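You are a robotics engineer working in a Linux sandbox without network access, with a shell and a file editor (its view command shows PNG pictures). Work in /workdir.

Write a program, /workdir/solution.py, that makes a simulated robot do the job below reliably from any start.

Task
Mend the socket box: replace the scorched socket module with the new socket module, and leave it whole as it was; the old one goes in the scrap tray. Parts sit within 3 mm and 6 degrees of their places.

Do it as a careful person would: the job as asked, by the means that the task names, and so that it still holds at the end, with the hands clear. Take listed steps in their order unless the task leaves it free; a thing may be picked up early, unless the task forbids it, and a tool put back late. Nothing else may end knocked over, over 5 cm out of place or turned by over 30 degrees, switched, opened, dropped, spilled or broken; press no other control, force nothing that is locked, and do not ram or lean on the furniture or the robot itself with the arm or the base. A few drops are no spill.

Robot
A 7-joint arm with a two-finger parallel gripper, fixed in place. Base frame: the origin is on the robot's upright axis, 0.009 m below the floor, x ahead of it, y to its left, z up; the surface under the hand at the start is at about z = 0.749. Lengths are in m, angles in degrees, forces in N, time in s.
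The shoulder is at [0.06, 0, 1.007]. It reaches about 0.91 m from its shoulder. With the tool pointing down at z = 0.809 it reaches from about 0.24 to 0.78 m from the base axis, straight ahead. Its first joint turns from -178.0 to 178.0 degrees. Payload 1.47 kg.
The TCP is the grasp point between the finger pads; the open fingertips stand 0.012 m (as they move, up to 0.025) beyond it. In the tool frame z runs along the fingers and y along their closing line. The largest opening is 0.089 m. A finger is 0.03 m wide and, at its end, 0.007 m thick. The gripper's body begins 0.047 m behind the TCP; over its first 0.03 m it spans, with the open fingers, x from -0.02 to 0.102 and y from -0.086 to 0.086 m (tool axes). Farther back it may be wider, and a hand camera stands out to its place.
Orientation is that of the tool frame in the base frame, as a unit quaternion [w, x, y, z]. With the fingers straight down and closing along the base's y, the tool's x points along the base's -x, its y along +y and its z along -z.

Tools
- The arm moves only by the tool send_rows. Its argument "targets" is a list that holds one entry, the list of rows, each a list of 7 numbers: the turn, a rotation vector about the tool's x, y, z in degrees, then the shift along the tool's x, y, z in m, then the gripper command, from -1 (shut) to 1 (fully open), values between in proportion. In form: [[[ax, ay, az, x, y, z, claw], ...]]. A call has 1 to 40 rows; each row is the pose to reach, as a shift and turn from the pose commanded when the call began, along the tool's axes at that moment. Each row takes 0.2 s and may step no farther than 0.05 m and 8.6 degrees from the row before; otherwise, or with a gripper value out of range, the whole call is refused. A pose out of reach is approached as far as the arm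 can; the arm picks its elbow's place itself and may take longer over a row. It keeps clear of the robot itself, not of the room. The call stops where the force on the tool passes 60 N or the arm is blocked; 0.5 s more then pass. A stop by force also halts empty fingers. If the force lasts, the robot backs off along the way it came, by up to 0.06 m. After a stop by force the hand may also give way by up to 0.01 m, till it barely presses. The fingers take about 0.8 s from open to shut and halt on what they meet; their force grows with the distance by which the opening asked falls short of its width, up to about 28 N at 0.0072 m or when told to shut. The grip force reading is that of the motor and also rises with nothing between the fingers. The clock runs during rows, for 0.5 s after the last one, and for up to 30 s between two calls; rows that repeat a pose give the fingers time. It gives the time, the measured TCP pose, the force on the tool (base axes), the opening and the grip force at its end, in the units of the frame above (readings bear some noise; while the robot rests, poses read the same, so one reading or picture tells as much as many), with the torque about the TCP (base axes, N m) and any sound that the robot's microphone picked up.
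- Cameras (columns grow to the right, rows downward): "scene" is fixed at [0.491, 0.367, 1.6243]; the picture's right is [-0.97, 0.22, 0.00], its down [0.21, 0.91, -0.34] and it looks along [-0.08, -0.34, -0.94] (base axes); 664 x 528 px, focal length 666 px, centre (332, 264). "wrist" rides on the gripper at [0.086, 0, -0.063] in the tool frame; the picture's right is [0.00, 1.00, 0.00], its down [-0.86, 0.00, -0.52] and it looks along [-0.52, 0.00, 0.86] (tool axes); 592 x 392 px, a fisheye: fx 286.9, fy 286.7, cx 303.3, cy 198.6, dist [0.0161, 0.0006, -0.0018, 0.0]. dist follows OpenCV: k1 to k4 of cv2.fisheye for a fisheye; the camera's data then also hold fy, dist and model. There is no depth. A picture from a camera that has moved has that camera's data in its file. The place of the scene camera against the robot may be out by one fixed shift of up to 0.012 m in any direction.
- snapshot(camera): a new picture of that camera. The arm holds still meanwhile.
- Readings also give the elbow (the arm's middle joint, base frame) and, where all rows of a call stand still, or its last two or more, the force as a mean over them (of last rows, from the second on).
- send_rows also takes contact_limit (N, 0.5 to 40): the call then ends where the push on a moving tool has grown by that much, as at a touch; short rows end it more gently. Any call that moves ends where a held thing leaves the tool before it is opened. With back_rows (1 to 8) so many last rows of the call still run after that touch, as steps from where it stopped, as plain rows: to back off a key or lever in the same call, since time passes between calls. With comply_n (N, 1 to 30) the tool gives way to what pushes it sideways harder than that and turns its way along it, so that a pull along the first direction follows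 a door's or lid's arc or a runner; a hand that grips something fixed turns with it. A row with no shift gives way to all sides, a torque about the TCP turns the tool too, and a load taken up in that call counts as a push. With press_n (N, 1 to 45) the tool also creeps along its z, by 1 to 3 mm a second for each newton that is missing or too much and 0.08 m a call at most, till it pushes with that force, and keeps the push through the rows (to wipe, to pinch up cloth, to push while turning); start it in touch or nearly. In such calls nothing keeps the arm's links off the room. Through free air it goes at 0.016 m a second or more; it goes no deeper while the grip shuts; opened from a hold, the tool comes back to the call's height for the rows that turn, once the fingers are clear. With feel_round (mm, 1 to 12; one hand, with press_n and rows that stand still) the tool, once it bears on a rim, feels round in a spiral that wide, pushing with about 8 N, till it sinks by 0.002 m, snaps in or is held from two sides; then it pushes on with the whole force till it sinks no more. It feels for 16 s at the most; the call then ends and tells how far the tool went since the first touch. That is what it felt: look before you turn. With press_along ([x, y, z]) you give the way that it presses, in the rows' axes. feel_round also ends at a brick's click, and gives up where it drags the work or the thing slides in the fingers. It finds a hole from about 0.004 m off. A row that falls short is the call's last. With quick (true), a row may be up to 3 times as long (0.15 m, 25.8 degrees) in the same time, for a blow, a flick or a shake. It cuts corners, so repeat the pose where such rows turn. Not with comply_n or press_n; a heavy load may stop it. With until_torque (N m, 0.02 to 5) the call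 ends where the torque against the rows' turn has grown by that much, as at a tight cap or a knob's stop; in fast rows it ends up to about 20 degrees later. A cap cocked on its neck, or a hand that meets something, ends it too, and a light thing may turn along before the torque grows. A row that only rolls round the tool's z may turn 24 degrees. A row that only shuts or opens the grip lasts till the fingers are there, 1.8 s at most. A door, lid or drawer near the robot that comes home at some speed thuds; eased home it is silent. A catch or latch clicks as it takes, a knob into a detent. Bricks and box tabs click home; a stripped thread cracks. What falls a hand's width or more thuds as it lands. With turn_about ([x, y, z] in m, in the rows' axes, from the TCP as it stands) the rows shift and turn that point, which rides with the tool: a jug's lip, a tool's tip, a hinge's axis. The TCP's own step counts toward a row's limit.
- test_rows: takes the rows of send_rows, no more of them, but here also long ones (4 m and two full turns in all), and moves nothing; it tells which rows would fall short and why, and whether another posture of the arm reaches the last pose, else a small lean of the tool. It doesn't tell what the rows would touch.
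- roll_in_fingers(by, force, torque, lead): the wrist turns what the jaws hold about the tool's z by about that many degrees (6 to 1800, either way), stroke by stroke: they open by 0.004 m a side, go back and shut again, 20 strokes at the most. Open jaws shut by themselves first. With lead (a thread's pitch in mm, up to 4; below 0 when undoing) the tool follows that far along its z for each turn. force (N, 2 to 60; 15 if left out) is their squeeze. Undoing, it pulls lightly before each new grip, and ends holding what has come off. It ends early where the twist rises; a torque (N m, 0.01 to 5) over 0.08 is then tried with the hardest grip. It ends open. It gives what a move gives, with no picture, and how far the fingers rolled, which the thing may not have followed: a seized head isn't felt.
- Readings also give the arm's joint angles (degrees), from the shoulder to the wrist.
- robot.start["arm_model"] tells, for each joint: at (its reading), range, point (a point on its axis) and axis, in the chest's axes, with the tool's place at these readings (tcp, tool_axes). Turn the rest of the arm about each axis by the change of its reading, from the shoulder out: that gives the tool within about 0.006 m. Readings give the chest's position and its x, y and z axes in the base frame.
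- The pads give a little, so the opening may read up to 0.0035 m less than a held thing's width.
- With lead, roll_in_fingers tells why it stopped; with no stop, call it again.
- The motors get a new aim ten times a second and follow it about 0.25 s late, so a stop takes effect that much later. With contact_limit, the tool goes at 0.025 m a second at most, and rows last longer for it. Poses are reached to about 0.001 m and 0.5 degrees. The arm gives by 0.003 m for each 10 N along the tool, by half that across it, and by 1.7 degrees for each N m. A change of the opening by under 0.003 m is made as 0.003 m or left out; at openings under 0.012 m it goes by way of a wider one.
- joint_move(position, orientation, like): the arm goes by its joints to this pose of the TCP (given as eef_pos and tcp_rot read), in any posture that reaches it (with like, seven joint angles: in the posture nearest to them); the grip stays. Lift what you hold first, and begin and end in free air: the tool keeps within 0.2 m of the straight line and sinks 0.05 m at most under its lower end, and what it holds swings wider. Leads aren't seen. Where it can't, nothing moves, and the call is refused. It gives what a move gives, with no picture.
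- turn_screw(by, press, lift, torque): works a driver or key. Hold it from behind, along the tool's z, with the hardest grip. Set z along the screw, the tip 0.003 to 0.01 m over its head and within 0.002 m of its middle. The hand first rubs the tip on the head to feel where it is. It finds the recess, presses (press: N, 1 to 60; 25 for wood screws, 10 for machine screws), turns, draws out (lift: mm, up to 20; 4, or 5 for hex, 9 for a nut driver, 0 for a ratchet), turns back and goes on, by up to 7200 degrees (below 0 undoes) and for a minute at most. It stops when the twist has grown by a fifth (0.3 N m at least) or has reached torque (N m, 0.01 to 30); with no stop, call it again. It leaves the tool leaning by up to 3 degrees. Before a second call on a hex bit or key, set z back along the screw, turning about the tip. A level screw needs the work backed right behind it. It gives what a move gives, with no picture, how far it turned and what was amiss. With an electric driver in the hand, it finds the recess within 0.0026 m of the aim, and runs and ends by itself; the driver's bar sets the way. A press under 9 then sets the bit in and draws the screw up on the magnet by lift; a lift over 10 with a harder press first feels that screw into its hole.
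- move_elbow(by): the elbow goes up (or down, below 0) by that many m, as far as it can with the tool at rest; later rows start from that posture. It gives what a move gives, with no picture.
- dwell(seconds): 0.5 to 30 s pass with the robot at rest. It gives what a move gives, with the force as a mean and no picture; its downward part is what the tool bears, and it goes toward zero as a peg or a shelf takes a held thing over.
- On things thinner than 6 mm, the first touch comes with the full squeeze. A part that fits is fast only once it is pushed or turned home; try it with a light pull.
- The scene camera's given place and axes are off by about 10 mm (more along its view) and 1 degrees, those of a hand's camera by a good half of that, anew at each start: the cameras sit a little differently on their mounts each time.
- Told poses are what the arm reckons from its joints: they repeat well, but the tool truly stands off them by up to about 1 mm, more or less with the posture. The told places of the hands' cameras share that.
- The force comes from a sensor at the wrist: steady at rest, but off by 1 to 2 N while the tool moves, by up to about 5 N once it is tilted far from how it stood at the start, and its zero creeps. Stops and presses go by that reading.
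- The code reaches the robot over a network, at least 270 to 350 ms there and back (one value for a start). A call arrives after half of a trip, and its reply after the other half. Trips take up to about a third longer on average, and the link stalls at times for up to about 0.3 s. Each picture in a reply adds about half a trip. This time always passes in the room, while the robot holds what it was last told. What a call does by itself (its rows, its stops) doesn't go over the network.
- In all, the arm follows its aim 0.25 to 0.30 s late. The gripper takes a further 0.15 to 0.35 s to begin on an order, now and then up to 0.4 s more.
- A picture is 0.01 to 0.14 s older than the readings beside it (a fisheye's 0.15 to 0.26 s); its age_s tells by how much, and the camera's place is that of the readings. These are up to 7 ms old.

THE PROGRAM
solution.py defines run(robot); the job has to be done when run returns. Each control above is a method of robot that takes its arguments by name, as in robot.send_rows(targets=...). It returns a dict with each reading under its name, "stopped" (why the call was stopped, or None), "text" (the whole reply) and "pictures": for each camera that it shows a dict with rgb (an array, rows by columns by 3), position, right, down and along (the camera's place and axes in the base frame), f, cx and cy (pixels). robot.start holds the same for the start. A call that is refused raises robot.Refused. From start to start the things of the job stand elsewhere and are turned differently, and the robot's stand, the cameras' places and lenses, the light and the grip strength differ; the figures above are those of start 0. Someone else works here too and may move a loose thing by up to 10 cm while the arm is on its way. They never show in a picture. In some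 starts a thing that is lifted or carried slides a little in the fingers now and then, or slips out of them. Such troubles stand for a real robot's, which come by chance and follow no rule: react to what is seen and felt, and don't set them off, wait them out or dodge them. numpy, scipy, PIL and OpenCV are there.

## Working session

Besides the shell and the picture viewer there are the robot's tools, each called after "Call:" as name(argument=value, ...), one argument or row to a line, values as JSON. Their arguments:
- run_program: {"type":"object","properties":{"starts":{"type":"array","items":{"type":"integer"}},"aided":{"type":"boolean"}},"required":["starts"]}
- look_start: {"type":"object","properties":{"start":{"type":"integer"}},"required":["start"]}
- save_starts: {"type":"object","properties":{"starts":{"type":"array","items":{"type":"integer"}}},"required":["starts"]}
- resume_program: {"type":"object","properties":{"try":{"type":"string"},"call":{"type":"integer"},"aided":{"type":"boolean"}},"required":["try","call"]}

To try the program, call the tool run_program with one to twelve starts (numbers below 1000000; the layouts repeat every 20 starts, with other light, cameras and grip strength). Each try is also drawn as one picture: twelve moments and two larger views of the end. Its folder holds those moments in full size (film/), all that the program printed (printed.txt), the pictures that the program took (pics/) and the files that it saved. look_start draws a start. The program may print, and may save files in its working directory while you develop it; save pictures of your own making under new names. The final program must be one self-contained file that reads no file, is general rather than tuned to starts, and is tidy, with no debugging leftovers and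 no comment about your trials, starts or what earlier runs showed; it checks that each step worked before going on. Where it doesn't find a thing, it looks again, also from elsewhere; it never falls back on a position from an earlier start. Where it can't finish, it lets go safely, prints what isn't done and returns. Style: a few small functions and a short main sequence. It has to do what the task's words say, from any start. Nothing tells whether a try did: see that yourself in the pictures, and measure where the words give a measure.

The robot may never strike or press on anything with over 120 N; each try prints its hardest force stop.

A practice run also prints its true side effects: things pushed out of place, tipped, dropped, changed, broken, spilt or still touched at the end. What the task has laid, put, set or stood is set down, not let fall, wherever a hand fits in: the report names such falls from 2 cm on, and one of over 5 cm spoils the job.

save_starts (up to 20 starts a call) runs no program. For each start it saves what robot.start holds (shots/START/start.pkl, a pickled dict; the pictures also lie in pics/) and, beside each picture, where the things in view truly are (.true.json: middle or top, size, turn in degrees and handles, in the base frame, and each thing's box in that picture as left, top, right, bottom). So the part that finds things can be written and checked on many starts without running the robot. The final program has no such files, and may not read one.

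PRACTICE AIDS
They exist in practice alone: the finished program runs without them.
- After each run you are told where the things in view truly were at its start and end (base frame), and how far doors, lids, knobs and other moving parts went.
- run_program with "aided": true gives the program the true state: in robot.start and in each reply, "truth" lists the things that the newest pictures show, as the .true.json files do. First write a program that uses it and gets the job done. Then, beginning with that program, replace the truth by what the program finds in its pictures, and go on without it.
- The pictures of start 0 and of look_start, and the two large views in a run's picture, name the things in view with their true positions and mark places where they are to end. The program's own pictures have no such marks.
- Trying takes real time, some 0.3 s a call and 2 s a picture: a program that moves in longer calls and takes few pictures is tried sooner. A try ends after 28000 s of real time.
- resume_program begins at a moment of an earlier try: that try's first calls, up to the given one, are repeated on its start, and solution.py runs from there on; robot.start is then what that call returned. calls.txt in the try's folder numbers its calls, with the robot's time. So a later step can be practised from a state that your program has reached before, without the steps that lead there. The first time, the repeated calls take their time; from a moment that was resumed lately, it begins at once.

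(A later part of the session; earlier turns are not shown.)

```bash
cd /workdir && ls -la . dev runs v | head -120 && cat solution.py
```

```text
.:
total 40
drwxr-xr-x  8 agent agent 4096 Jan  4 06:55 .
drwxr-xr-x 22 root  root  4096 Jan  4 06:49 ..
drwxr-xr-x  2 agent agent 4096 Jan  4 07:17 dev
drwxr-xr-x  2 agent agent 4096 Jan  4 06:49 pics
drwxr-xr-x 20 agent agent 4096 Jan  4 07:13 runs
drwxr-xr-x 22 agent agent 4096 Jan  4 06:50 shots
-rw-r--r--  1 agent agent 7380 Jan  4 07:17 solution.py
drwxr-xr-x  3 agent agent 4096 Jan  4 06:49 start0
drwxr-xr-x  2 agent agent 4096 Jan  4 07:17 v

dev:
total 56
drwxr-xr-x 2 agent agent  4096 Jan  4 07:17 .
drwxr-xr-x 8 agent agent  4096 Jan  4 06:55 ..
-rw-r--r-- 1 agent agent 12907 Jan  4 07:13 aided1.py
-rw-r--r-- 1 agent agent  5288 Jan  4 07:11 dims.py
-rw-r--r-- 1 agent agent  3054 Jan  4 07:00 lib0.py
-rw-r--r-- 1 agent agent  5658 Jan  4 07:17 lib1.py
-rw-r--r-- 1 agent agent   942 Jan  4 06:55 mont.py
-rw-r--r-- 1 agent agent  5304 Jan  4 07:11 vis0.py

runs:
total 80
drwxr-xr-x 20 agent agent 4096 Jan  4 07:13 .
drwxr-xr-x  8 agent agent 4096 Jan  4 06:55 ..
drwxr-xr-x  4 agent agent 4096 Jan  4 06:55 003_start0
drwxr-xr-x  4 agent agent 4096 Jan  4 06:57 004_start0
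drwxr-xr-x  4 agent agent 4096 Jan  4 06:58 005_start0
drwxr-xr-x  4 agent agent 4096 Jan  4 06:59 006_start0
drwxr-xr-x  4 agent agent 4096 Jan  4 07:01 007_start0
drwxr-xr-x  4 agent agent 4096 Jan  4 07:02 008_start0
drwxr-xr-x  4 agent agent 4096 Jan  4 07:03 009_start0
drwxr-xr-x  4 agent agent 4096 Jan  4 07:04 010_start0
drwxr-xr-x  4 agent agent 4096 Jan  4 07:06 011_start0
drwxr-xr-x  4 agent agent 4096 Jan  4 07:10 012_start0
drwxr-xr-x  4 agent agent 4096 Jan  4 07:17 013_start0
drwxr-xr-x  4 agent agent 4096 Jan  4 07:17 013_start1
drwxr-xr-x  4 agent agent 4096 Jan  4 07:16 013_start11
drwxr-xr-x  4 agent agent 4096 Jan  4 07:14 013_start12
drwxr-xr-x  4 agent agent 4096 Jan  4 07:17 013_start2
drwxr-xr-x  4 agent agent 4096 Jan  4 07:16 013_start3
drwxr-xr-x  4 agent agent 4096 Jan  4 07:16 013_start4
drwxr-xr-x  4 agent agent 4096 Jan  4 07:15 013_start9

v:
total 15480
drwxr-xr-x 2 agent agent    4096 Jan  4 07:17 .
drwxr-xr-x 8 agent agent    4096 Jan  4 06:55 ..
-rw-r--r-- 1 agent agent 3067936 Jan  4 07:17 a.png
-rw-r--r-- 1 agent agent 1039201 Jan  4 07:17 b.png
-rw-r--r-- 1 agent agent  947622 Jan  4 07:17 c.png
-rw-r--r-- 1 agent agent 1902785 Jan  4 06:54 sc0.png
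-rw-r--r-- 1 agent agent 1987710 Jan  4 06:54 sc12.png
-rw-r--r-- 1 agent agent 1873231 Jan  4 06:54 sc16.png
-rw-r--r-- 1 agent agent 2005138 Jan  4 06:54 sc4.png
-rw-r--r-- 1 agent agent 1881086 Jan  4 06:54 sc8.png
-rw-r--r-- 1 agent agent  668061 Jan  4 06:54 scall.jpg
-rw-r--r-- 1 agent agent  443193 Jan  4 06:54 wrall.jpg
import pickle
import numpy as np
import cv2
from scipy.spatial.transform import Rotation

import io, functools
LOG = io.StringIO()
UP = np.array([0.0, 0.0, 1.0])
SHOULDER = np.array([0.06, 0.0, 1.007])
FULL = 0.0888

def pose(at=(0, 0, 0), yaw=0.0, pitch=0.0, roll=0.0):
    m = np.eye(4)
    m[:3, :3] = Rotation.from_euler("ZYX", [yaw, pitch, roll], degrees=True).as_matrix()
    m[:3, 3] = at
    return m

def shifted(m, by):
    return pose(by) @ m

def raised(m, h):
    return shifted(m, h * UP)

def yaw_of(m):
    return np.degrees(np.arctan2(-m[0, 1], m[1, 1]))

inv = np.linalg.inv

def tip_reach(w):
    return np.sqrt(0.055 ** 2 - (w / 2 - 0.00893) ** 2) - 0.03004

def tool_pose(tip, yaw, lean=0.0, width=0.048):
    """lean>0: hand leans toward yaw (camera up)"""
    return pose(tip, yaw, 180 + lean) @ pose((0, 0, -tip_reach(width)))

def bearing(m):
    return np.degrees(np.arctan2(m[1, 3] - SHOULDER[1], m[0, 3] - SHOULDER[0]))

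def stretch(m):
    d = m[:3, 3] - 0.247 * m[:3, 2] - SHOULDER
    along = d @ m[:3, 2]
    return np.hypot(along, np.sqrt(d @ d - along ** 2) - 0.076)

class Hand:
    def __init__(self, robot):
        self.robot, self.claw, self.shots = robot, 1.0, []
        self.note(robot.start)
        self.truth = {}
        self.upd(robot.start)
    def upd(self, r):
        for t in r.get('truth') or []: self.truth[t['name']] = t
    def note(self, r):
        self.reply = r
        w, x, y, z = r['tcp_rot']
        self.tool = pose(r['eef_pos']); self.tool[:3, :3] = Rotation.from_quat([x, y, z, w]).as_matrix()
        self.width = r['width']
        extra = {k: v for k, v in r.items() if k not in ('clock','eef_pos','tcp_rot','wrist_force','moment','width','grip_force','stopped','text','pictures','truth','elbow','chest position','chest axes','arm_model','joint angles','mean force',"joints allow a turn about the tool's z of") and 'as much as was asked' not in str(v)}
        if extra: print('  !!', r['clock'], extra, r['width'])
        return r
    def log(self, tag):
        r = self.reply
        print(tag, 't', r['clock'], r['eef_pos'], 'F', r['wrist_force'], 'M', r['moment'], 'w', r['width'], (r['stopped'] or '')[:20])
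    def send(self, poses, **kw):
        rows = []
        for m in poses:
            d = inv(self.tool) @ m
            rows.append([*Rotation.from_matrix(d[:3, :3]).as_rotvec(degrees=True), *d[:3, 3], self.claw])
        return self.note(self.robot.send_rows(targets=[np.array(rows).tolist()], **kw))
    def move(self, goal, step=0.03, **kw):
        if abs((yaw_of(goal) - yaw_of(self.tool) + 180) % 360 - 180) > 100 and min(-goal[2, 2], -self.tool[2, 2]) < 0.95:
            z = max(goal[2, 3], self.tool[2, 3]) + 0.01
            for m in (self.tool, goal):
                if not self.move1(pose([*m[:2, 3], z], yaw_of(m), 180)): return False
        return self.move1(goal, step, **kw)
    def move1(self, goal, step=0.03, **kw):
        start = self.tool
        y0, y1 = [bearing(m) + (yaw_of(m) - bearing(m)) % 360 for m in (start, goal)]
        t0, t1 = [Rotation.from_matrix((pose(yaw=-y) @ m)[:3, :3]) for y, m in ((y0, start), (y1, goal))]
        tilt = (t0.inv() * t1).as_rotvec()
        way = goal[:3, 3] - start[:3, 3]
        n = int(max(np.linalg.norm(way) / step, np.hypot(y1 - y0, np.degrees(np.linalg.norm(tilt))) / 7)) + 1
        path = []
        for s in np.arange(1, n + 1) / n:
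            m = pose(start[:3, 3] + s * way, y0 + s * (y1 - y0))
            m[:3, :3] = m[:3, :3] @ (t0 * Rotation.from_rotvec(s * tilt)).as_matrix()
            path.append(m)
        chunk = 40 if abs(y1 - y0) < 100 else 20
        for k in range(0, n, chunk):
            if self.send(path[k:k + chunk], **kw)['stopped']:
                return False
        return True
    def settle(self, goal):
        for k in range(4):
            e = ((goal - self.tool) @ [0, 0, 0.023, 1])[:2]
            if np.abs(e).max() < 0.0003: break
            self.move(goal)
        print('settle', k, np.round(((goal - self.tool) @ [0, 0, 0.023, 1])[:3] * 1000, 2))
    def grip(self, w):
        self.claw = float(np.clip(2 * w / FULL - 1, -1, 1))
        self.send([self.tool] * 2)
    def push(self, force, way, poses, **kw):
        return self.send(poses, press_n=force, press_along=(self.tool[:3, :3].T @ way).tolist(), **kw)
    def snap(self, tag, cam='wrist'):
        r = self.robot.snapshot(camera=cam)
        old = dict(self.truth)
        self.upd(r)
        for n in ('new socket module', 'socket block', 'scrap tray', 'cover frame', 'scorched socket module'):
            if n in old and np.linalg.norm(np.subtract(old[n]['centre'], self.truth[n]['centre'])) > 0.004: print('MOVED', tag, n, old[n]['centre'], old[n]['yaw'], self.truth[n]['centre'], self.truth[n]['yaw'], self.truth[n]['tilt'])
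        p = dict(r['pictures'][cam], tag=tag, truth=dict(self.truth), tool=self.tool, width=self.width)
        self.shots.append(p)
    def tr(self, *names):
        for n in names:
            t = self.truth[[k for k in self.truth if k.startswith(n)][0]]
            print('   TRUE', n, t['centre'], t['yaw'], t['tilt'], t['foot_top_z'])

def corner_grip(part, yaw):
    return pose(part[:3, 3], yaw) @ tool_pose((-0.0093, 0, 0.0108), 0, 35)

def rock_out(hand, seat, yaw, free):
    z0 = hand.tool[2, 3]
    for k in range(12):
        pivot = pose(seat[:3, 3] - [0, 0, 0.005], yaw)
        rows = [pivot @ pose(**{('pitch', 'roll')[k % 2]: 3 * s}) @ inv(pivot) @ hand.tool for s in [.5, 1, 1, .5, 0, -.5, -1, -1, -.5, 0]]
        hand.push(8, UP, rows); hand.log('rock %.1f' % ((hand.tool[2, 3] - z0) * 1000))
        if hand.tool[2, 3] - z0 > free: break

def run(robot):
    hand = Hand(robot); hand.claw = -1
    hand.snap('a'); hand.tr('new', 'socket')
    c = np.array([0.571, 0.0875, 0.8232])
    for F in (8, 12):
        try:
            hand.push(F, -UP, [hand.tool] * 6, comply_n=2); hand.log('press %d' % F)
        except robot.Refused as e:
            print(e); hand.push(F, -UP, [hand.tool] * 6); hand.log('press %d' % F)
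    hand.push(1, -UP, [hand.tool] * 4); hand.log('ease')
    hand.grip(0.06); hand.move(raised(hand.tool, 0.04)); hand.snap('a'); hand.tr('new', 'socket')
    g = tool_pose(c + [0, 0, 0.017], -174, 0, 0)
    hand.move(raised(g, 0.04)); hand.grip(0)
    hand.move(raised(g, 0.015)); hand.move(raised(g, -0.003), 0.002, contact_limit=3); hand.log('touch %.1f' % ((hand.tool[2, 3] - g[2, 3]) * 1000))
    for F in (15, 20, 25, 30, 35, 40, 45):
        r = hand.push(F, -UP, [hand.tool] * 6); hand.log('press %d %.1f' % (F, (hand.tool[2, 3] - g[2, 3]) * 1000))
        if r.get('heard'): break
    hand.move(raised(g, 0.03)); hand.log('up'); hand.snap('a'); hand.tr('new', 'socket')
    hand.move(raised(g, 0.008)); hand.move(raised(g, -0.003), 0.002, contact_limit=3); hand.log('touch %.1f' % ((hand.tool[2, 3] - g[2, 3]) * 1000))
    hand.move(raised(g, -0.02), 0.002, contact_limit=30); hand.log('limit %.1f' % ((hand.tool[2, 3] - g[2, 3]) * 1000))
    hand.snap('a'); hand.tr('new', 'socket')
    try:
        hand.push(40, -UP, [hand.tool] * 8, comply_n=2); hand.log('press comply')
    except robot.Refused as e: print(e)
    hand.move(raised(g, 0.03)); hand.log('up'); hand.snap('a'); hand.tr('new', 'socket')
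    print(robot.test_rows(targets=[[[0, 0, 0, 0.5, 0, 0, 1]]]))
    print(robot.test_rows(targets=[[[0, 0, 0, 0.05, 0, 0, 1]]]))
```

```bash
cd /workdir && cat dev/aided1.py && cat dev/vis0.py && cat dev/dims.py
```

```text
import pickle
import numpy as np
import cv2
from scipy.spatial.transform import Rotation

import io, functools
LOG = io.StringIO()
print = functools.partial(print, file=LOG)
UP = np.array([0.0, 0.0, 1.0])
SHOULDER = np.array([0.06, 0.0, 1.007])
FULL = 0.0888

def pose(at=(0, 0, 0), yaw=0.0, pitch=0.0, roll=0.0):
    m = np.eye(4)
    m[:3, :3] = Rotation.from_euler("ZYX", [yaw, pitch, roll], degrees=True).as_matrix()
    m[:3, 3] = at
    return m

def shifted(m, by):
    return pose(by) @ m

def raised(m, h):
    return shifted(m, h * UP)

def yaw_of(m):
    return np.degrees(np.arctan2(-m[0, 1], m[1, 1]))

inv = np.linalg.inv

def tip_reach(w):
    return np.sqrt(0.055 ** 2 - (w / 2 - 0.00893) ** 2) - 0.03004

def tool_pose(tip, yaw, lean=0.0, width=0.048):
    """lean>0: hand leans toward yaw (camera up)"""
    return pose(tip, yaw, 180 + lean) @ pose((0, 0, -tip_reach(width)))

def bearing(m):
    return np.degrees(np.arctan2(m[1, 3] - SHOULDER[1], m[0, 3] - SHOULDER[0]))

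def stretch(m):
    d = m[:3, 3] - 0.247 * m[:3, 2] - SHOULDER
    along = d @ m[:3, 2]
    return np.hypot(along, np.sqrt(d @ d - along ** 2) - 0.076)

class Hand:
    def __init__(self, robot):
        self.robot, self.claw, self.shots = robot, 1.0, []
        self.note(robot.start)
        self.truth = {}
        self.upd(robot.start)
    def upd(self, r):
        for t in r.get('truth') or []: self.truth[t['name']] = t
    def note(self, r):
        self.reply = r
        w, x, y, z = r['tcp_rot']
        self.tool = pose(r['eef_pos']); self.tool[:3, :3] = Rotation.from_quat([x, y, z, w]).as_matrix()
        self.width = r['width']
        extra = {k: v for k, v in r.items() if k not in ('clock','eef_pos','tcp_rot','wrist_force','moment','width','grip_force','stopped','text','pictures','truth','elbow','chest position','chest axes','arm_model','joint angles','mean force',"joints allow a turn about the tool's z of") and 'as much as was asked' not in str(v)}
        if extra: print('  !!', r['clock'], extra, r['width'])
        return r
    def log(self, tag):
        r = self.reply
        print(tag, 't', r['clock'], r['eef_pos'], 'F', r['wrist_force'], 'M', r['moment'], 'w', r['width'], (r['stopped'] or '')[:20])
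    def send(self, poses, **kw):
        rows = []
        for m in poses:
            d = inv(self.tool) @ m
            rows.append([*Rotation.from_matrix(d[:3, :3]).as_rotvec(degrees=True), *d[:3, 3], self.claw])
        return self.note(self.robot.send_rows(targets=[np.array(rows).tolist()], **kw))
    def move(self, goal, step=0.03, **kw):
        if abs((yaw_of(goal) - yaw_of(self.tool) + 180) % 360 - 180) > 100 and min(-goal[2, 2], -self.tool[2, 2]) < 0.95:
            z = max(goal[2, 3], self.tool[2, 3]) + 0.01
            for m in (self.tool, goal):
                if not self.move1(pose([*m[:2, 3], z], yaw_of(m), 180)): return False
        return self.move1(goal, step, **kw)
    def move1(self, goal, step=0.03, **kw):
        start = self.tool
        y0, y1 = [bearing(m) + (yaw_of(m) - bearing(m)) % 360 for m in (start, goal)]
        t0, t1 = [Rotation.from_matrix((pose(yaw=-y) @ m)[:3, :3]) for y, m in ((y0, start), (y1, goal))]
        tilt = (t0.inv() * t1).as_rotvec()
        way = goal[:3, 3] - start[:3, 3]
        n = int(max(np.linalg.norm(way) / step, np.hypot(y1 - y0, np.degrees(np.linalg.norm(tilt))) / 7)) + 1
        path = []
        for s in np.arange(1, n + 1) / n:
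            m = pose(start[:3, 3] + s * way, y0 + s * (y1 - y0))
            m[:3, :3] = m[:3, :3] @ (t0 * Rotation.from_rotvec(s * tilt)).as_matrix()
            path.append(m)
        chunk = 40 if abs(y1 - y0) < 100 else 20
        for k in range(0, n, chunk):
            if self.send(path[k:k + chunk], **kw)['stopped']:
                return False
        return True
    def settle(self, goal):
        for k in range(4):
            e = ((goal - self.tool) @ [0, 0, 0.023, 1])[:2]
            if np.abs(e).max() < 0.0003: break
            self.move(goal)
        print('settle', k, np.round(((goal - self.tool) @ [0, 0, 0.023, 1])[:3] * 1000, 2))
    def grip(self, w):
        self.claw = float(np.clip(2 * w / FULL - 1, -1, 1))
        self.send([self.tool] * 2)
    def push(self, force, way, poses, **kw):
        return self.send(poses, press_n=force, press_along=(self.tool[:3, :3].T @ way).tolist(), **kw)
    def snap(self, tag, cam='wrist'):
        r = self.robot.snapshot(camera=cam)
        old = dict(self.truth)
        self.upd(r)
        for n in ('new socket module', 'socket block', 'scrap tray', 'cover frame', 'scorched socket module'):
            if n in old and np.linalg.norm(np.subtract(old[n]['centre'], self.truth[n]['centre'])) > 0.004: print('MOVED', tag, n, old[n]['centre'], old[n]['yaw'], self.truth[n]['centre'], self.truth[n]['yaw'], self.truth[n]['tilt'])
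        p = dict(r['pictures'][cam], tag=tag, truth=dict(self.truth), tool=self.tool, width=self.width)
        self.shots.append(p)
    def tr(self, *names):
        for n in names:
            t = self.truth[[k for k in self.truth if k.startswith(n)][0]]
            print('   TRUE', n, t['centre'], t['yaw'], t['tilt'], t['foot_top_z'])

def corner_grip(part, yaw):
    return pose(part[:3, 3], yaw) @ tool_pose((-0.0093, 0, 0.0108), 0, 35)

def rock_out(hand, seat, yaw, free):
    z0 = hand.tool[2, 3]
    for k in range(12):
        pivot = pose(seat[:3, 3] - [0, 0, 0.005], yaw)
        rows = [pivot @ pose(**{('pitch', 'roll')[k % 2]: 3 * s}) @ inv(pivot) @ hand.tool for s in [.5, 1, 1, .5, 0, -.5, -1, -1, -.5, 0]]
        hand.push(8, UP, rows); hand.log('rock %.1f' % ((hand.tool[2, 3] - z0) * 1000))
        if hand.tool[2, 3] - z0 > free: break

def job(robot, hand):
    T = hand.truth
    def box_pose():
        t = T['lamp module']; s = T['switch module']
        c = (np.array(t['centre']) + s['centre']) / 2
        return pose(c - [0, 0, 0.0018], t['yaw'])
    box = box_pose(); table = box[2, 3] - 0.0742
    byaw = yaw_of(box)
    tray = box @ pose((-0.213, 0, -0.070))
    yaw = min((byaw, byaw + 180), key=lambda y: max(stretch(raised(corner_grip(box, y), 0.05)), stretch(raised(corner_grip(tray, y), 0.06))))
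    print('yaw', yaw, byaw)
    g = tool_pose(box[:3, 3] + [0, 0, 0.16], byaw + 90, 25)
    g = shifted(g, -0.1 * box[:3, 1])
    x, y, z, w = Rotation.from_matrix(g[:3, :3]).as_quat()
    g = tool_pose(box[:3, 3] + [0, 0, 0.16] - 0.08 * box[:3, 1], byaw - 90, 25)
    x, y, z, w = Rotation.from_matrix(g[:3, :3]).as_quat()
    hand.note(robot.joint_move(position=g[:3, 3].tolist(), orientation=[w, x, y, z], like=[bearing(g), 0, 0, 100, 0, 90, 0]))
    hand.snap('survey')
    for y, lean in ((byaw - 90, 35), (yaw + 180, 0), (byaw - 90, 0), (yaw, 0)):
        hand.move(tool_pose(box[:3, 3] + [0, 0, 0.035], y, lean)); hand.snap('calib')
    frame_grip = lambda f, y: tool_pose(f[:3, 3] + [0, 0, 0.002], y, 0, 0.06)
    hand.tr('lamp'); box = box_pose()
    hand.move(frame_grip(box, yaw), 0.01); hand.settle(frame_grip(box, yaw))
    hand.grip(0); hand.log('grip frame')
    rock_out(hand, box, yaw, 0.012)
    hand.move(raised(frame_grip(box, yaw), 0.035)); hand.snap('frame held'); hand.tr('cover', 'lamp')
    park = box @ pose((-0.20, -0.16, -0.0742))
    hand.move(raised(frame_grip(park, yaw), 0.105))
    hand.move(raised(frame_grip(park, yaw), 0.01))
    hand.move(raised(frame_grip(park, yaw), -0.01), 0.002, contact_limit=3); hand.log('frame set')
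    hand.grip(FULL)
    hand.move(raised(frame_grip(park, yaw), 0.11)); hand.snap('frame parked')
    # old module
    hand.move(raised(corner_grip(box, yaw), 0.035)); hand.snap('open box')
    box = box_pose()
    hand.claw = 2 * 0.06 / FULL - 1
    hand.move(corner_grip(box, yaw), 0.005); hand.settle(corner_grip(box, yaw))
    hand.grip(0); hand.log('grip old')
    rock_out(hand, box, yaw, 0.016)
    hand.move(raised(corner_grip(box, yaw), 0.045)); hand.snap('old held'); hand.tr('scorched', 'lamp')
    g = corner_grip(raised(tray, 0.0135), yaw)
    hand.move(raised(g, 0.10)); hand.snap('over tray'); hand.move(raised(g, 0.01))
    hand.move(raised(g, -0.01), 0.002, contact_limit=3); hand.log('old set')
    hand.grip(0.065)
    hand.move(raised(g, 0.10)); hand.snap('in tray'); hand.tr('scorched')
    # new module
    hand.claw = 1
    for k in range(2):
        t = T['new socket module']; m = pose(t['centre']); f = t['yaw'] + 180
        y = f if 90 <= (f - bearing(m)) % 360 < 270 else f + 180
        for lean in (0, 10, 20, 30):
            g = tool_pose([*m[:2, 3], table + 0.004 + 0.015 * np.sin(np.radians(lean))], y, lean)
            if stretch(raised(g, 0.09)) < 0.635: break
        hand.move(raised(g, (0.11, 0.04)[k])); hand.snap('new lying')
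    hand.claw = 2 * 0.06 / FULL - 1
    hand.move(g, 0.007); hand.grip(0); hand.log('grip new')
    hand.move(raised(g, 0.11))
    spot = box @ pose((0.02, -0.17, -0.0742))
    y2 = byaw if abs((y - byaw + 180) % 360 - 180) < 90 else byaw + 180
    f = f + y2 - y
    g = tool_pose([*spot[:2, 3], table + 0.004 + 0.015 * np.sin(np.radians(lean))], y2, lean)
    hand.move(raised(g, 0.11)); hand.move(raised(g, 0.01))
    hand.move(raised(g, -0.01), 0.002, contact_limit=3); hand.log('new set')
    hand.grip(FULL); hand.move(raised(g, 0.04))
    m = pose([*spot[:2, 3], table + 0.0127], f, 90)
    grasp = pose(pitch=-90) @ tool_pose((-0.0015, 0, 0.0036), 0, 55)
    hand.move(raised(m @ grasp, 0.035)); hand.snap('new at spot'); hand.tr('new')
    t = T['new socket module']; m = pose([*t['centre'][:2], table + 0.0127], t['yaw'] + 180, 90)
    hand.claw = 2 * 0.06 / FULL - 1
    hand.move(m @ grasp, 0.007); hand.grip(0); hand.log('grip tip')
    hand.move(raised(m @ grasp, 0.015))
    m = pose([*m[:2, 3], table + 0.0153], yaw_of(m))
    hand.move(raised(m @ grasp, 0.012))
    hand.move(raised(m @ grasp, -0.01), 0.002, contact_limit=3); hand.log('new stood')
    hand.grip(0.07); hand.claw = 1; hand.move(raised(m @ grasp, 0.04))
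    y = yaw_of(m) + 180 + yaw - byaw
    m = pose([*m[:2, 3], table + 0.0135])
    hand.move(raised(corner_grip(m, y), 0.035)); hand.snap('new standing'); hand.tr('new')
    t = T['new socket module']; m = pose([*t['centre'][:2], table + 0.0135]); y = t['yaw'] + yaw - byaw
    hand.claw = 2 * 0.06 / FULL - 1
    hand.move(corner_grip(m, y), 0.005); hand.settle(corner_grip(m, y)); hand.grip(0); hand.log('grip new')
    hand.move(raised(corner_grip(m, y), 0.105))
    hand.move(raised(corner_grip(box, yaw), 0.045)); hand.move(raised(corner_grip(box, yaw), 0.035)); hand.snap('new held'); hand.tr('new', 'lamp', 'switch')
    box = box_pose(); yaw += yaw_of(box) - byaw; byaw = yaw_of(box)
    g = corner_grip(box, yaw)
    hand.move(raised(g, 0.021), 0.005); hand.settle(raised(g, 0.021)); hand.snap('new held low'); hand.tr('new')
    hand.move(raised(g, -0.003), 0.002, contact_limit=5); hand.log('touch %.1f' % ((hand.tool[2, 3] - g[2, 3]) * 1000))
    if hand.tool[2, 3] - g[2, 3] > 0.0115:
        hand.push(10, -UP, [hand.tool] * 6, feel_round=3); hand.log('feel %.1f' % ((hand.tool[2, 3] - g[2, 3]) * 1000))
    for F in (8, 12, 16, 20, 25, 30):
        hand.push(F, -UP, [hand.tool] * 6); hand.log('press %d %.1f' % (F, (hand.tool[2, 3] - g[2, 3]) * 1000))
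    hand.push(1, -UP, [hand.tool] * 4); hand.log('ease %.1f' % ((hand.tool[2, 3] - g[2, 3]) * 1000))
    hand.grip(0.06); hand.move(raised(g, 0.035)); hand.grip(FULL); hand.snap('new in'); hand.tr('new', 'lamp')
    # frame
    hand.move(raised(frame_grip(park, yaw), 0.11))
    hand.move(raised(frame_grip(park, yaw), 0.04)); hand.snap('frame lying'); hand.tr('cover')
    t = T['cover frame']; park = pose([*t['centre'][:2], table]); y = t['yaw'] + yaw - byaw
    hand.move(frame_grip(park, y), 0.01); hand.settle(frame_grip(park, y)); hand.grip(0); hand.log('grip frame')
    hand.move(raised(frame_grip(park, y), 0.105))
    box = box_pose(); yaw += yaw_of(box) - byaw; byaw = yaw_of(box)
    g = frame_grip(box, yaw)
    hand.move(raised(g, 0.031)); hand.move(raised(g, 0.021)); hand.settle(raised(g, 0.021)); hand.snap('frame over'); hand.tr('cover')
    hand.move(raised(g, -0.003), 0.002, contact_limit=4); hand.log('touch %.1f' % ((hand.tool[2, 3] - g[2, 3]) * 1000))
    if hand.tool[2, 3] - g[2, 3] > 0.004:
        hand.push(8, -UP, [hand.tool] * 6, feel_round=3); hand.log('feel %.1f' % ((hand.tool[2, 3] - g[2, 3]) * 1000))
    for F in (8, 14, 20):
        hand.push(F, -UP, [hand.tool] * 6); hand.log('press %d %.1f' % (F, (hand.tool[2, 3] - g[2, 3]) * 1000))
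    hand.push(1, -UP, [hand.tool] * 4); hand.log('ease %.1f' % ((hand.tool[2, 3] - g[2, 3]) * 1000))
    hand.grip(FULL); hand.move(raised(g, 0.035)); hand.snap('done'); hand.tr('cover', 'new', 'lamp')
    hand.move(raised(g, 0.1))

def run(robot):
    hand = Hand(robot)
    try:
        job(robot, hand)
    finally:
        pickle.dump(hand.shots, open('shots.pkl', 'wb')); open('log.txt', 'w').write(LOG.getvalue())
import pickle, itertools
import numpy as np, cv2
from scipy.spatial.transform import Rotation
from scipy.optimize import least_squares
inv = np.linalg.inv
def pose(at=(0, 0, 0), yaw=0.0, pitch=0.0, roll=0.0):
    m = np.eye(4)
    m[:3, :3] = Rotation.from_euler("ZYX", [yaw, pitch, roll], degrees=True).as_matrix()
    m[:3, 3] = at
    return m
def twist(v):
    m = np.eye(4); m[:3, :3] = Rotation.from_rotvec(v[3:], degrees=True).as_matrix(); m[:3, 3] = np.array(v[:3]) / 1000
    return m
def apply(m, p): return p @ m[:3, :3].T + m[:3, 3]
def yaw_of(m): return np.degrees(np.arctan2(-m[0, 1], m[1, 1]))
def tip_reach(w): return np.sqrt(0.055 ** 2 - (w / 2 - 0.00893) ** 2) - 0.03004
WHITE, DARK, GREY, WOOD, RED, LAMP, TAN, BENCH, BLACK = np.array([(220,222,220),(55,57,62),(145,152,160),(125,88,60),(205,40,55),(55,175,70),(175,140,85),(115,150,115),(40,40,40)], float)

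class View:
    def __init__(self, p):
        self.p = p
        self.rgb = cv2.GaussianBlur(p['rgb'].astype(np.float32), (0, 0), 0.6)
        self.told = pose(p['position']); self.told[:3, :3] = np.column_stack([p['right'], p['down'], p['along']])
        self.f = np.array([p['f'], p.get('fy', p['f'])]); self.c = np.array([p['cx'], p['cy']])
        self.ang = np.linspace(0, 1.45, 1500)
        self.rad = self.ang * np.polyval([*p['dist'][::-1], 1], self.ang ** 2) if 'dist' in p else np.tan(self.ang)
        self.tool = p.get('tool')
        if self.tool is None and 'tcp' in p:
            self.tool = pose(p['tcp']); self.tool[:3, :3] = p['R']
        self.width = p.get('width')
    def project(self, q):
        r = np.hypot(q[..., 0], q[..., 1]) + 1e-12
        return q[..., :2] * (np.interp(np.arctan2(r, q[..., 2]), self.ang, self.rad) / r)[..., None] * self.f + self.c
    def rays(self, px):
        q = (px - self.c) / self.f
        r = np.hypot(q[..., 0], q[..., 1]) + 1e-12
        a = np.interp(r, self.rad, self.ang)
        return np.concatenate([q * (np.sin(a) / r)[..., None], np.cos(a)[..., None]], -1)

def solid(colour, x, y, z, round=False):
    return (np.array([x, y, z], float).T / 1000, colour, round)

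def cast(things, eye, rays):
    depth = np.full(len(rays), np.inf); col = np.tile(BENCH, (len(rays), 1))
    for solids, at in things:
        m = inv(at) @ eye
        o, d = m[:3, 3], rays @ m[:3, :3].T + 1e-12
        for b, colour, rnd in solids:
            t0, t1 = (b[0] - o) / d, (b[1] - o) / d
            near = np.minimum(t0, t1); t = near.max(1)
            hit = (t < np.maximum(t0, t1).min(1)) & (t < depth) & (t > 0)
            if rnd:
                hit &= np.linalg.norm((o + t[:, None] * d - b.mean(0))[:, :2], axis=1) < (b[1, 0] - b[0, 0]) / 2
            depth[hit] = t[hit]
            col[hit] = colour * (0.65 + 0.35 * np.abs(at[2, near[hit].argmax(1)]))[:, None]
    return depth, col

def outline(solids, spacing=0.002):
    ids, U, T = [], [], []
    for i, (b, _, rnd) in enumerate(solids):
        size = b[1] - b[0]
        if rnd:
            for a in np.linspace(0, 2 * np.pi, 24, endpoint=False):
                ids.append(i); U.append([.5 + .5 * np.cos(a), .5 + .5 * np.sin(a), 1]); T.append([-np.sin(a), np.cos(a), 0])
            continue
        for ax in range(3):
            n = min(int(size[ax] / spacing), 30)
            for corner in itertools.product((0, 1), repeat=2):
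                if size[2] < 0.001 and ax < 2 and corner[1] == 0: continue
                for s in np.linspace(0.1, 0.9, n) if n > 1 else ():
                    ids.append(i); U.append(np.insert(np.array(corner, float), ax, s)); T.append(np.eye(3)[ax])
    return np.array(ids), np.array(U), np.array(T)

def points(solids, ids, U):
    B = np.array([s[0] for s in solids])[ids]
    return B[:, 0] + U * (B[:, 1] - B[:, 0])

def measure(view, eye, things, k, P, T, reach):
    m = inv(eye) @ things[k][1]
    q = apply(m, P); px = view.project(q)
    t = view.project(apply(m, P + 1e-4 * T)) - px; t /= np.linalg.norm(t, axis=1)[:, None] + 1e-12
    n = t[:, ::-1] * [1, -1]
    (d0, c0), (d1, c1) = [cast(things, eye, view.rays(px + s * n)) for s in (-0.7, 0.7)]
    d, _ = cast(things, eye, q / np.linalg.norm(q, axis=1)[:, None])
    con = c1 - c0; mag = np.linalg.norm(con, axis=1)
    h, w = view.rgb.shape[:2]
    ok = (mag > 40) & (d > np.linalg.norm(q, axis=1) - 0.0003) & (px > 8).all(1) & (px < [w - 8, h - 8]).all(1) & (np.linalg.norm(px - view.c, axis=1) < 280)
    idx = np.flatnonzero(ok)
    if not len(idx): return idx, px[idx], n[idx], mag[idx]
    px, n, t, con = px[idx], n[idx], t[idx], con[idx] / mag[idx, None]
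    s = np.arange(-reach - 1, reach + 1.01, 0.5)
    prof = 0
    for side in (-1, 0, 1):
        g = (px[:, None] + s[:, None] * n[:, None] + side * t[:, None]).astype(np.float32)
        prof = prof + cv2.remap(view.rgb, g, None, cv2.INTER_CUBIC) / 3
    prof = np.einsum('nsc,nc->ns', prof, con)
    g = prof[:, 2:] - prof[:, :-2]; s = s[1:-1]
    peak = (g[:, 1:-1] >= g[:, :-2]) & (g[:, 1:-1] > g[:, 2:])
    sc = g[:, 1:-1] * peak * np.exp(-0.5 * (s[1:-1] / reach) ** 2)
    j = sc.argmax(1) + 1; r = np.arange(len(j))
    a, b, c = g[r, j - 1], g[r, j], g[r, j + 1]
    off = s[j] + 0.25 * (a - c) / np.minimum(a - 2 * b + c, -1e-6)
    good = sc.max(1) > 7
    return idx[good], (px + off[:, None] * n)[good], n[good], b[good]
import sys; sys.path.insert(0, 'dev')
from vis0 import *
D = dict(mx=12.7, sy=24, fy=21, fx=12.7, sz=10.5, fz=17, px=10.5, py=20, pz=13.5, pitch=26.4, rx=8.7, ry=17, lr=7.5, rz=0.3,
         Fx=52, Fy=30, Fz=15, Wx=39.7, Wy=21.6, Wz=11.5, bx=47, by=25.5, bz=34, Bx=125, By=70, gx=15, gin=0, gt=7, gz=0)
def module(D, x0=0, col=WHITE):
    return [solid(DARK, (x0 - D['px'], x0 + D['px']), (-D['py'], D['py']), (-D['pz'], 0)), solid(col, (x0 - D['mx'], x0 + D['mx']), (-D['sy'], D['sy']), (0, D['sz'])), solid(col, (x0 - D['fx'], x0 + D['fx']), (-D['fy'], D['fy']), (D['sz'], D['fz']))]
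def frame(D):
    X, Y, Z, x, y, z = [D[k] for k in 'Fx Fy Fz Wx Wy Wz'.split()]
    out = []
    for (x, y, z0, z1) in ((x, y, z, Z), (X - 2.5, Y - 2.5, 0, z)):
        out += [solid(WHITE, (-X, X), (y, Y), (z0, z1)), solid(WHITE, (-X, X), (-Y, -y), (z0, z1)), solid(WHITE, (x, X), (-y, y), (z0, z1)), solid(WHITE, (-X, -x), (-y, y), (z0, z1))]
    return out
def base(D):
    p = D['pitch']; z = (D['fz'], D['fz'] + abs(D['rz']))
    return [solid(WOOD, (-D['Bx'], D['Bx']), (-D['By'], D['By']), (-74, -D['bz'])), solid(GREY, (-D['bx'], D['bx']), (-D['by'], D['by']), (-D['bz'], 0))] + module(D, p)[1:] + module(D, -p)[1:] + [
        solid(RED, (-p - D['rx'], -p + D['rx']), (-D['ry'], D['ry']), z), solid(LAMP, (p - D['lr'], p + D['lr']), (-D['lr'], D['lr']), z, True)]
def fingers(D, w):
    z = tip_reach(w) * 1000 + D['gz']; y = w * 500 + D['gin']
    return [solid(BLACK, (-D['gx'], D['gx']), sorted((s * y, s * (y + D['gt']))), (z - 38, z)) for s in (-1, 1)]
def knuckles(w):
    z = tip_reach(w) * 1000; y = w * 500
    return [solid(BLACK, (-17, 17), sorted((s * (y + a), s * (y + b))), (z - 90, z - c)) for s in (-1, 1) for a, b, c in ((4, 14, 15), (0, 40, 33))]
MODELS = dict(closed=lambda D: base(D) + module(D, 0, TAN)[1:] + frame(D), open=lambda D: base(D) + module(D, 0, TAN)[1:], empty=base, module=module, frame=frame)
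L = lambda n: pickle.load(open(f'runs/{n}/shots.pkl', 'rb'))
A, B, C, E = L('003_start0'), L('004_start0'), L('010_start0'), L('012_start0')
box = pose((0.571, 0.087, 0.823), -84)
groups = [('closed', box, A[:5] + B[:2] + E[1:5]), ('open', box, B[5:9] + [E[7]]), ('empty', pose((0.571, 0.088, 0.823), -84.5), C[2:6]),
          ('module', pose((0.455, -0.028, 0.762), 104, -90) @ pose((0, 0, -0.0018)), A[5:9] + [C[6], E[12]]), ('frame', pose((0.413, 0.151, 0.749), -84), [B[4]]), ('frame', pose((0.391, 0.27, 0.749), -84), [E[6], E[18]]),
          ('module', pose((0.404, 0.051, 0.7625), 95), [E[14]]), ('module', pose((0.404, 0.05, 0.762), 95, -90) @ pose((0, 0, -0.0018)), [E[13]])]
groups = [(n, m, [View(p) for p in ps]) for n, m, ps in groups]
fviews = [View(p) for p in C[8:12]] + [View(A[5]), View(E[13])]
keys = list(D); x = np.zeros(6 + 6 * len(groups) + len(keys))
def unpack(x):
    return twist(x[:6]), [g[1] @ twist(x[6 + 6 * i:12 + 6 * i]) for i, g in enumerate(groups)], {k: D[k] + v for k, v in zip(keys, x[-len(keys):])}
for it, reach in enumerate((14, 12, 10, 8, 6, 5, 4, 4, 3, 3, 2, 2)):
    mount, poses, d = unpack(x); obs = []
    for gi, (n, _, views) in enumerate(groups):
        S = MODELS[n](d); ids, U, T = outline(S); P = points(S, ids, U)
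        for v in views:
            things = [(S, poses[gi]), (fingers(d, v.width) + knuckles(v.width), v.tool)]
            i, px, nn, st = measure(v, v.told @ mount, things, 0, P, T, reach)
            obs.append((gi, v, ids[i], U[i], px, nn, np.minimum(st / 30, 1)))
    for v in fviews:
        S = fingers(d, v.width); ids, U, T = outline(S, 0.001)
        i, px, nn, st = measure(v, v.told @ mount, [(S, v.tool), (knuckles(v.width), v.tool)], 0, points(S, ids, U), T, reach)
        obs.append((-1, v, ids[i], U[i], px, nn, np.minimum(st / 30, 1)))
    def res(x, split=False):
        mount, poses, d = unpack(x); S = {n: f(d) for n, f in MODELS.items()}; out = []
        for gi, v, ids, U, px, nn, w in obs:
            s, at = (S[groups[gi][0]], poses[gi]) if gi >= 0 else (fingers(d, v.width), v.tool)
            out.append(((v.project(apply(inv(v.told @ mount) @ at, points(s, ids, U))) - px) * nn).sum(1) * (1 if split else w))
        if split: return out
        return np.concatenate(out + [x[:-len(keys)] * 0.02, np.tile(x[-len(keys):], 200 if it < 4 else 1) * (3 if it < 4 else 0.1), np.repeat([d['sy'] - 24, d['Fy'] - 30], 100) * 3])
    x = least_squares(res, x, loss='cauchy', f_scale=reach / 6, max_nfev=8).x
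    print(it, np.round(x[:6], 2), np.median(np.abs(res(x))))
mount, poses, d = unpack(x)
print({k: round(float(v), 2) for k, v in d.items()})
for g, m in zip(groups, poses): print(g[0], np.round(m[:3, 3], 4), round(yaw_of(m), 2), np.round(m[2, :3], 3))
ims = []
for (gi, v, ids, U, px, nn, w), r in zip(obs, res(x, True)):
    im = cv2.resize(v.p['rgb'][..., ::-1], None, fx=2, fy=2, interpolation=cv2.INTER_CUBIC)
    for p, n, e in zip(px, nn, r):
        q = (p + e * n) * 2 + 0.5
        cv2.circle(im, (int(q[0] * 16), int(q[1] * 16)), 16, (255, 0, 0) if abs(e) < 0.6 else (0, 0, 255), -1, cv2.LINE_AA, 4)
    ims.append(im[200:720, 300:900]); print(gi, v.p['tag'], len(r), round(np.median(np.abs(r)), 2), end=' | ')
sel = [1, 2, 11, 15, 18, 19, 22, 26, 31]
cv2.imwrite('v/a.png', np.vstack([np.hstack([ims[i] for i in sel[k:k + 3]]) for k in (0, 3, 6)]))
```

Call:
resume_program(
  try="013_start0",
  call=91,
  aided=true,
)

```text
start 0: the program ran to its end; ended at 214 s after 28 calls; force stops 0; side effects: none; picture: runs/014_start0/film.png
truly, at the start (base frame, m): switch module middle [0.568, 0.113, 0.825], turned -84.0 degrees; new socket module middle [0.455, -0.028, 0.762], turned 104.0 degrees; lamp module middle [0.573, 0.061, 0.825], turned -84.0 degrees; cover frame middle [0.571, 0.087, 0.831], turned -84.0 degrees; scorched socket module middle [0.571, 0.087, 0.825], turned -84.0 degrees; mod scrap top [0.55, 0.299, 0.753], turned -84.0 degrees; socket block middle [0.571, 0.087, 0.786], turned -84.0 degrees; rubber damper middle [0.55, -0.163, 0.754], turned 96.0 degrees; scrap tray middle [0.55, 0.299, 0.762], turned -84.0 degrees
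truly, at the end (base frame, m): switch module middle [0.568, 0.114, 0.825], turned -84.0 degrees; new socket module middle [0.571, 0.087, 0.825], turned -84.0 degrees; lamp module middle [0.573, 0.061, 0.825], turned -84.0 degrees; cover frame middle [0.388, 0.273, 0.757], turned -84.0 degrees; scorched socket module middle [0.549, 0.299, 0.768], turned -84.0 degrees; mod scrap top [0.551, 0.299, 0.753], turned -84.0 degrees; socket block middle [0.571, 0.087, 0.786], turned -84.0 degrees; scrap tray middle [0.551, 0.299, 0.762], turned -84.0 degrees; rubber damper middle [0.609, -0.157, 0.754], turned 96.0 degrees; rubber damper middle [0.55, -0.163, 0.754], turned 96.0 degrees; rubber damper middle [0.614, -0.207, 0.754], turned 96.0 degrees; rubber damper middle [0.555, -0.213, 0.754], turned 96.0 degrees; square fan middle [0.609, -0.311, 0.762], turned -81.0 degrees
ntre': [0.55, -0.163, 0.754], 'size': [0.014, 0.014, 0.01], 'yaw': 96.0, 'tilt': 0, 'foot_top_z': [0.749, 0.759]}, {'name': 'rubber damper', 'centre': [0.614, -0.207, 0.754], 'size': [0.014, 0.014, 0.01], 'yaw': 96.0, 'tilt': 0, 'foot_top_z': [0.749, 0.759]}, {'name': 'rubber damper', 'centre': [0.555, -0.213, 0.754], 'size': [0.014, 0.014, 0.01], 'yaw': 96.0, 'tilt': 0, 'foot_top_z': [0.749, 0.759]}, {'name': 'square fan', 'centre': [0.609, -0.311, 0.762], 'size': [0.121, 0.121, 0.025], 'yaw': -81.0, 'tilt': 0, 'foot_top_z': [0.749, 0.774]}], 'pictures': {}}
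{'stopped': None, 'text': 'every row is in reach', 'every row is in reach': '', 'truth': [{'name': 'switch module', 'centre': [0.568, 0.114, 0.825], 'size': [0.025, 0.048, 0.03], 'yaw': -84.0, 'tilt': 0, 'foot_top_z': [0.81, 0.84]}, {'name': 'new socket module', 'centre': [0.571, 0.087, 0.825], 'size': [0.025, 0.048, 0.03], 'yaw': -84.0, 'tilt': 0, 'foot_top_z': [0.81, 0.84]}, {'name': 'lamp module', 'centre': [0.573, 0.061, 0.825], 'size': [0.025, 0.048, 0.03], 'yaw': -84.0, 'tilt': 0, 'foot_top_z': [0.81, 0.84]}, {'name': 'cover frame', 'centre': [0.388, 0.273, 0.757], 'size': [0.104, 0.06, 0.015], 'yaw': -84.0, 'tilt': 0, 'foot_top_z': [0.749, 0.764]}, {'name': 'scorched socket module', 'centre': [0.549, 0.299, 0.768], 'size': [0.025, 0.048, 0.03], 'yaw': -84.0, 'tilt': 0, 'foot_top_z': [0.753, 0.784]}, {'name': 'mod scrap', 'top': [0.551, 0.299, 0.753], 'size': [0.089, 0.124], 'yaw': -84.0}, {'name': 'socket block', 'centre': [0.571, 0.087, 0.786], 'size': [0.25, 0.14, 0.074], 'yaw': -84.0, 'tilt': 0, 'foot_top_z': [0.749, 0.823]}, {'name': 'scrap tray', 'centre': [0.551, 0.299, 0.762], 'size': [0.095, 0.13, 0.025], 'yaw': -84.0, 'tilt': 0, 'foot_top_z': [0.749, 0.774]}, {'name': 'rubber damper', 'centre': [0.609, -0.157, 0.754], 'size': [0.014, 0.014, 0.01], 'yaw': 96.0, 'tilt': 0, 'foot_top_z': [0.749, 0.759]}, {'name': 'rubber damper', 'centre': [0.55, -0.163, 0.754], 'size': [0.014, 0.014, 0.01], 'yaw': 96.0, 'tilt': 0, 'foot_top_z': [0.749, 0.759]}, {'name': 'rubber damper', 'centre': [0.614, -0.207, 0.754], 'size': [0.014, 0.014, 0.01], 'yaw': 96.0, 'tilt': 0, 'foot_top_z': [0.749, 0.759]}, {'name': 'rubber damper', 'centre': [0.555, -0.213, 0.754], 'size': [0.014, 0.014, 0.01], 'yaw': 96.0, 'tilt': 0, 'foot_top_z': [0.749, 0.759]}, {'name': 'square fan', 'centre':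 [0.609, -0.311, 0.762], 'size': [0.121, 0.121, 0.025], 'yaw': -81.0, 'tilt': 0, 'foot_top_z': [0.749, 0.774]}], 'pictures': {}}
```

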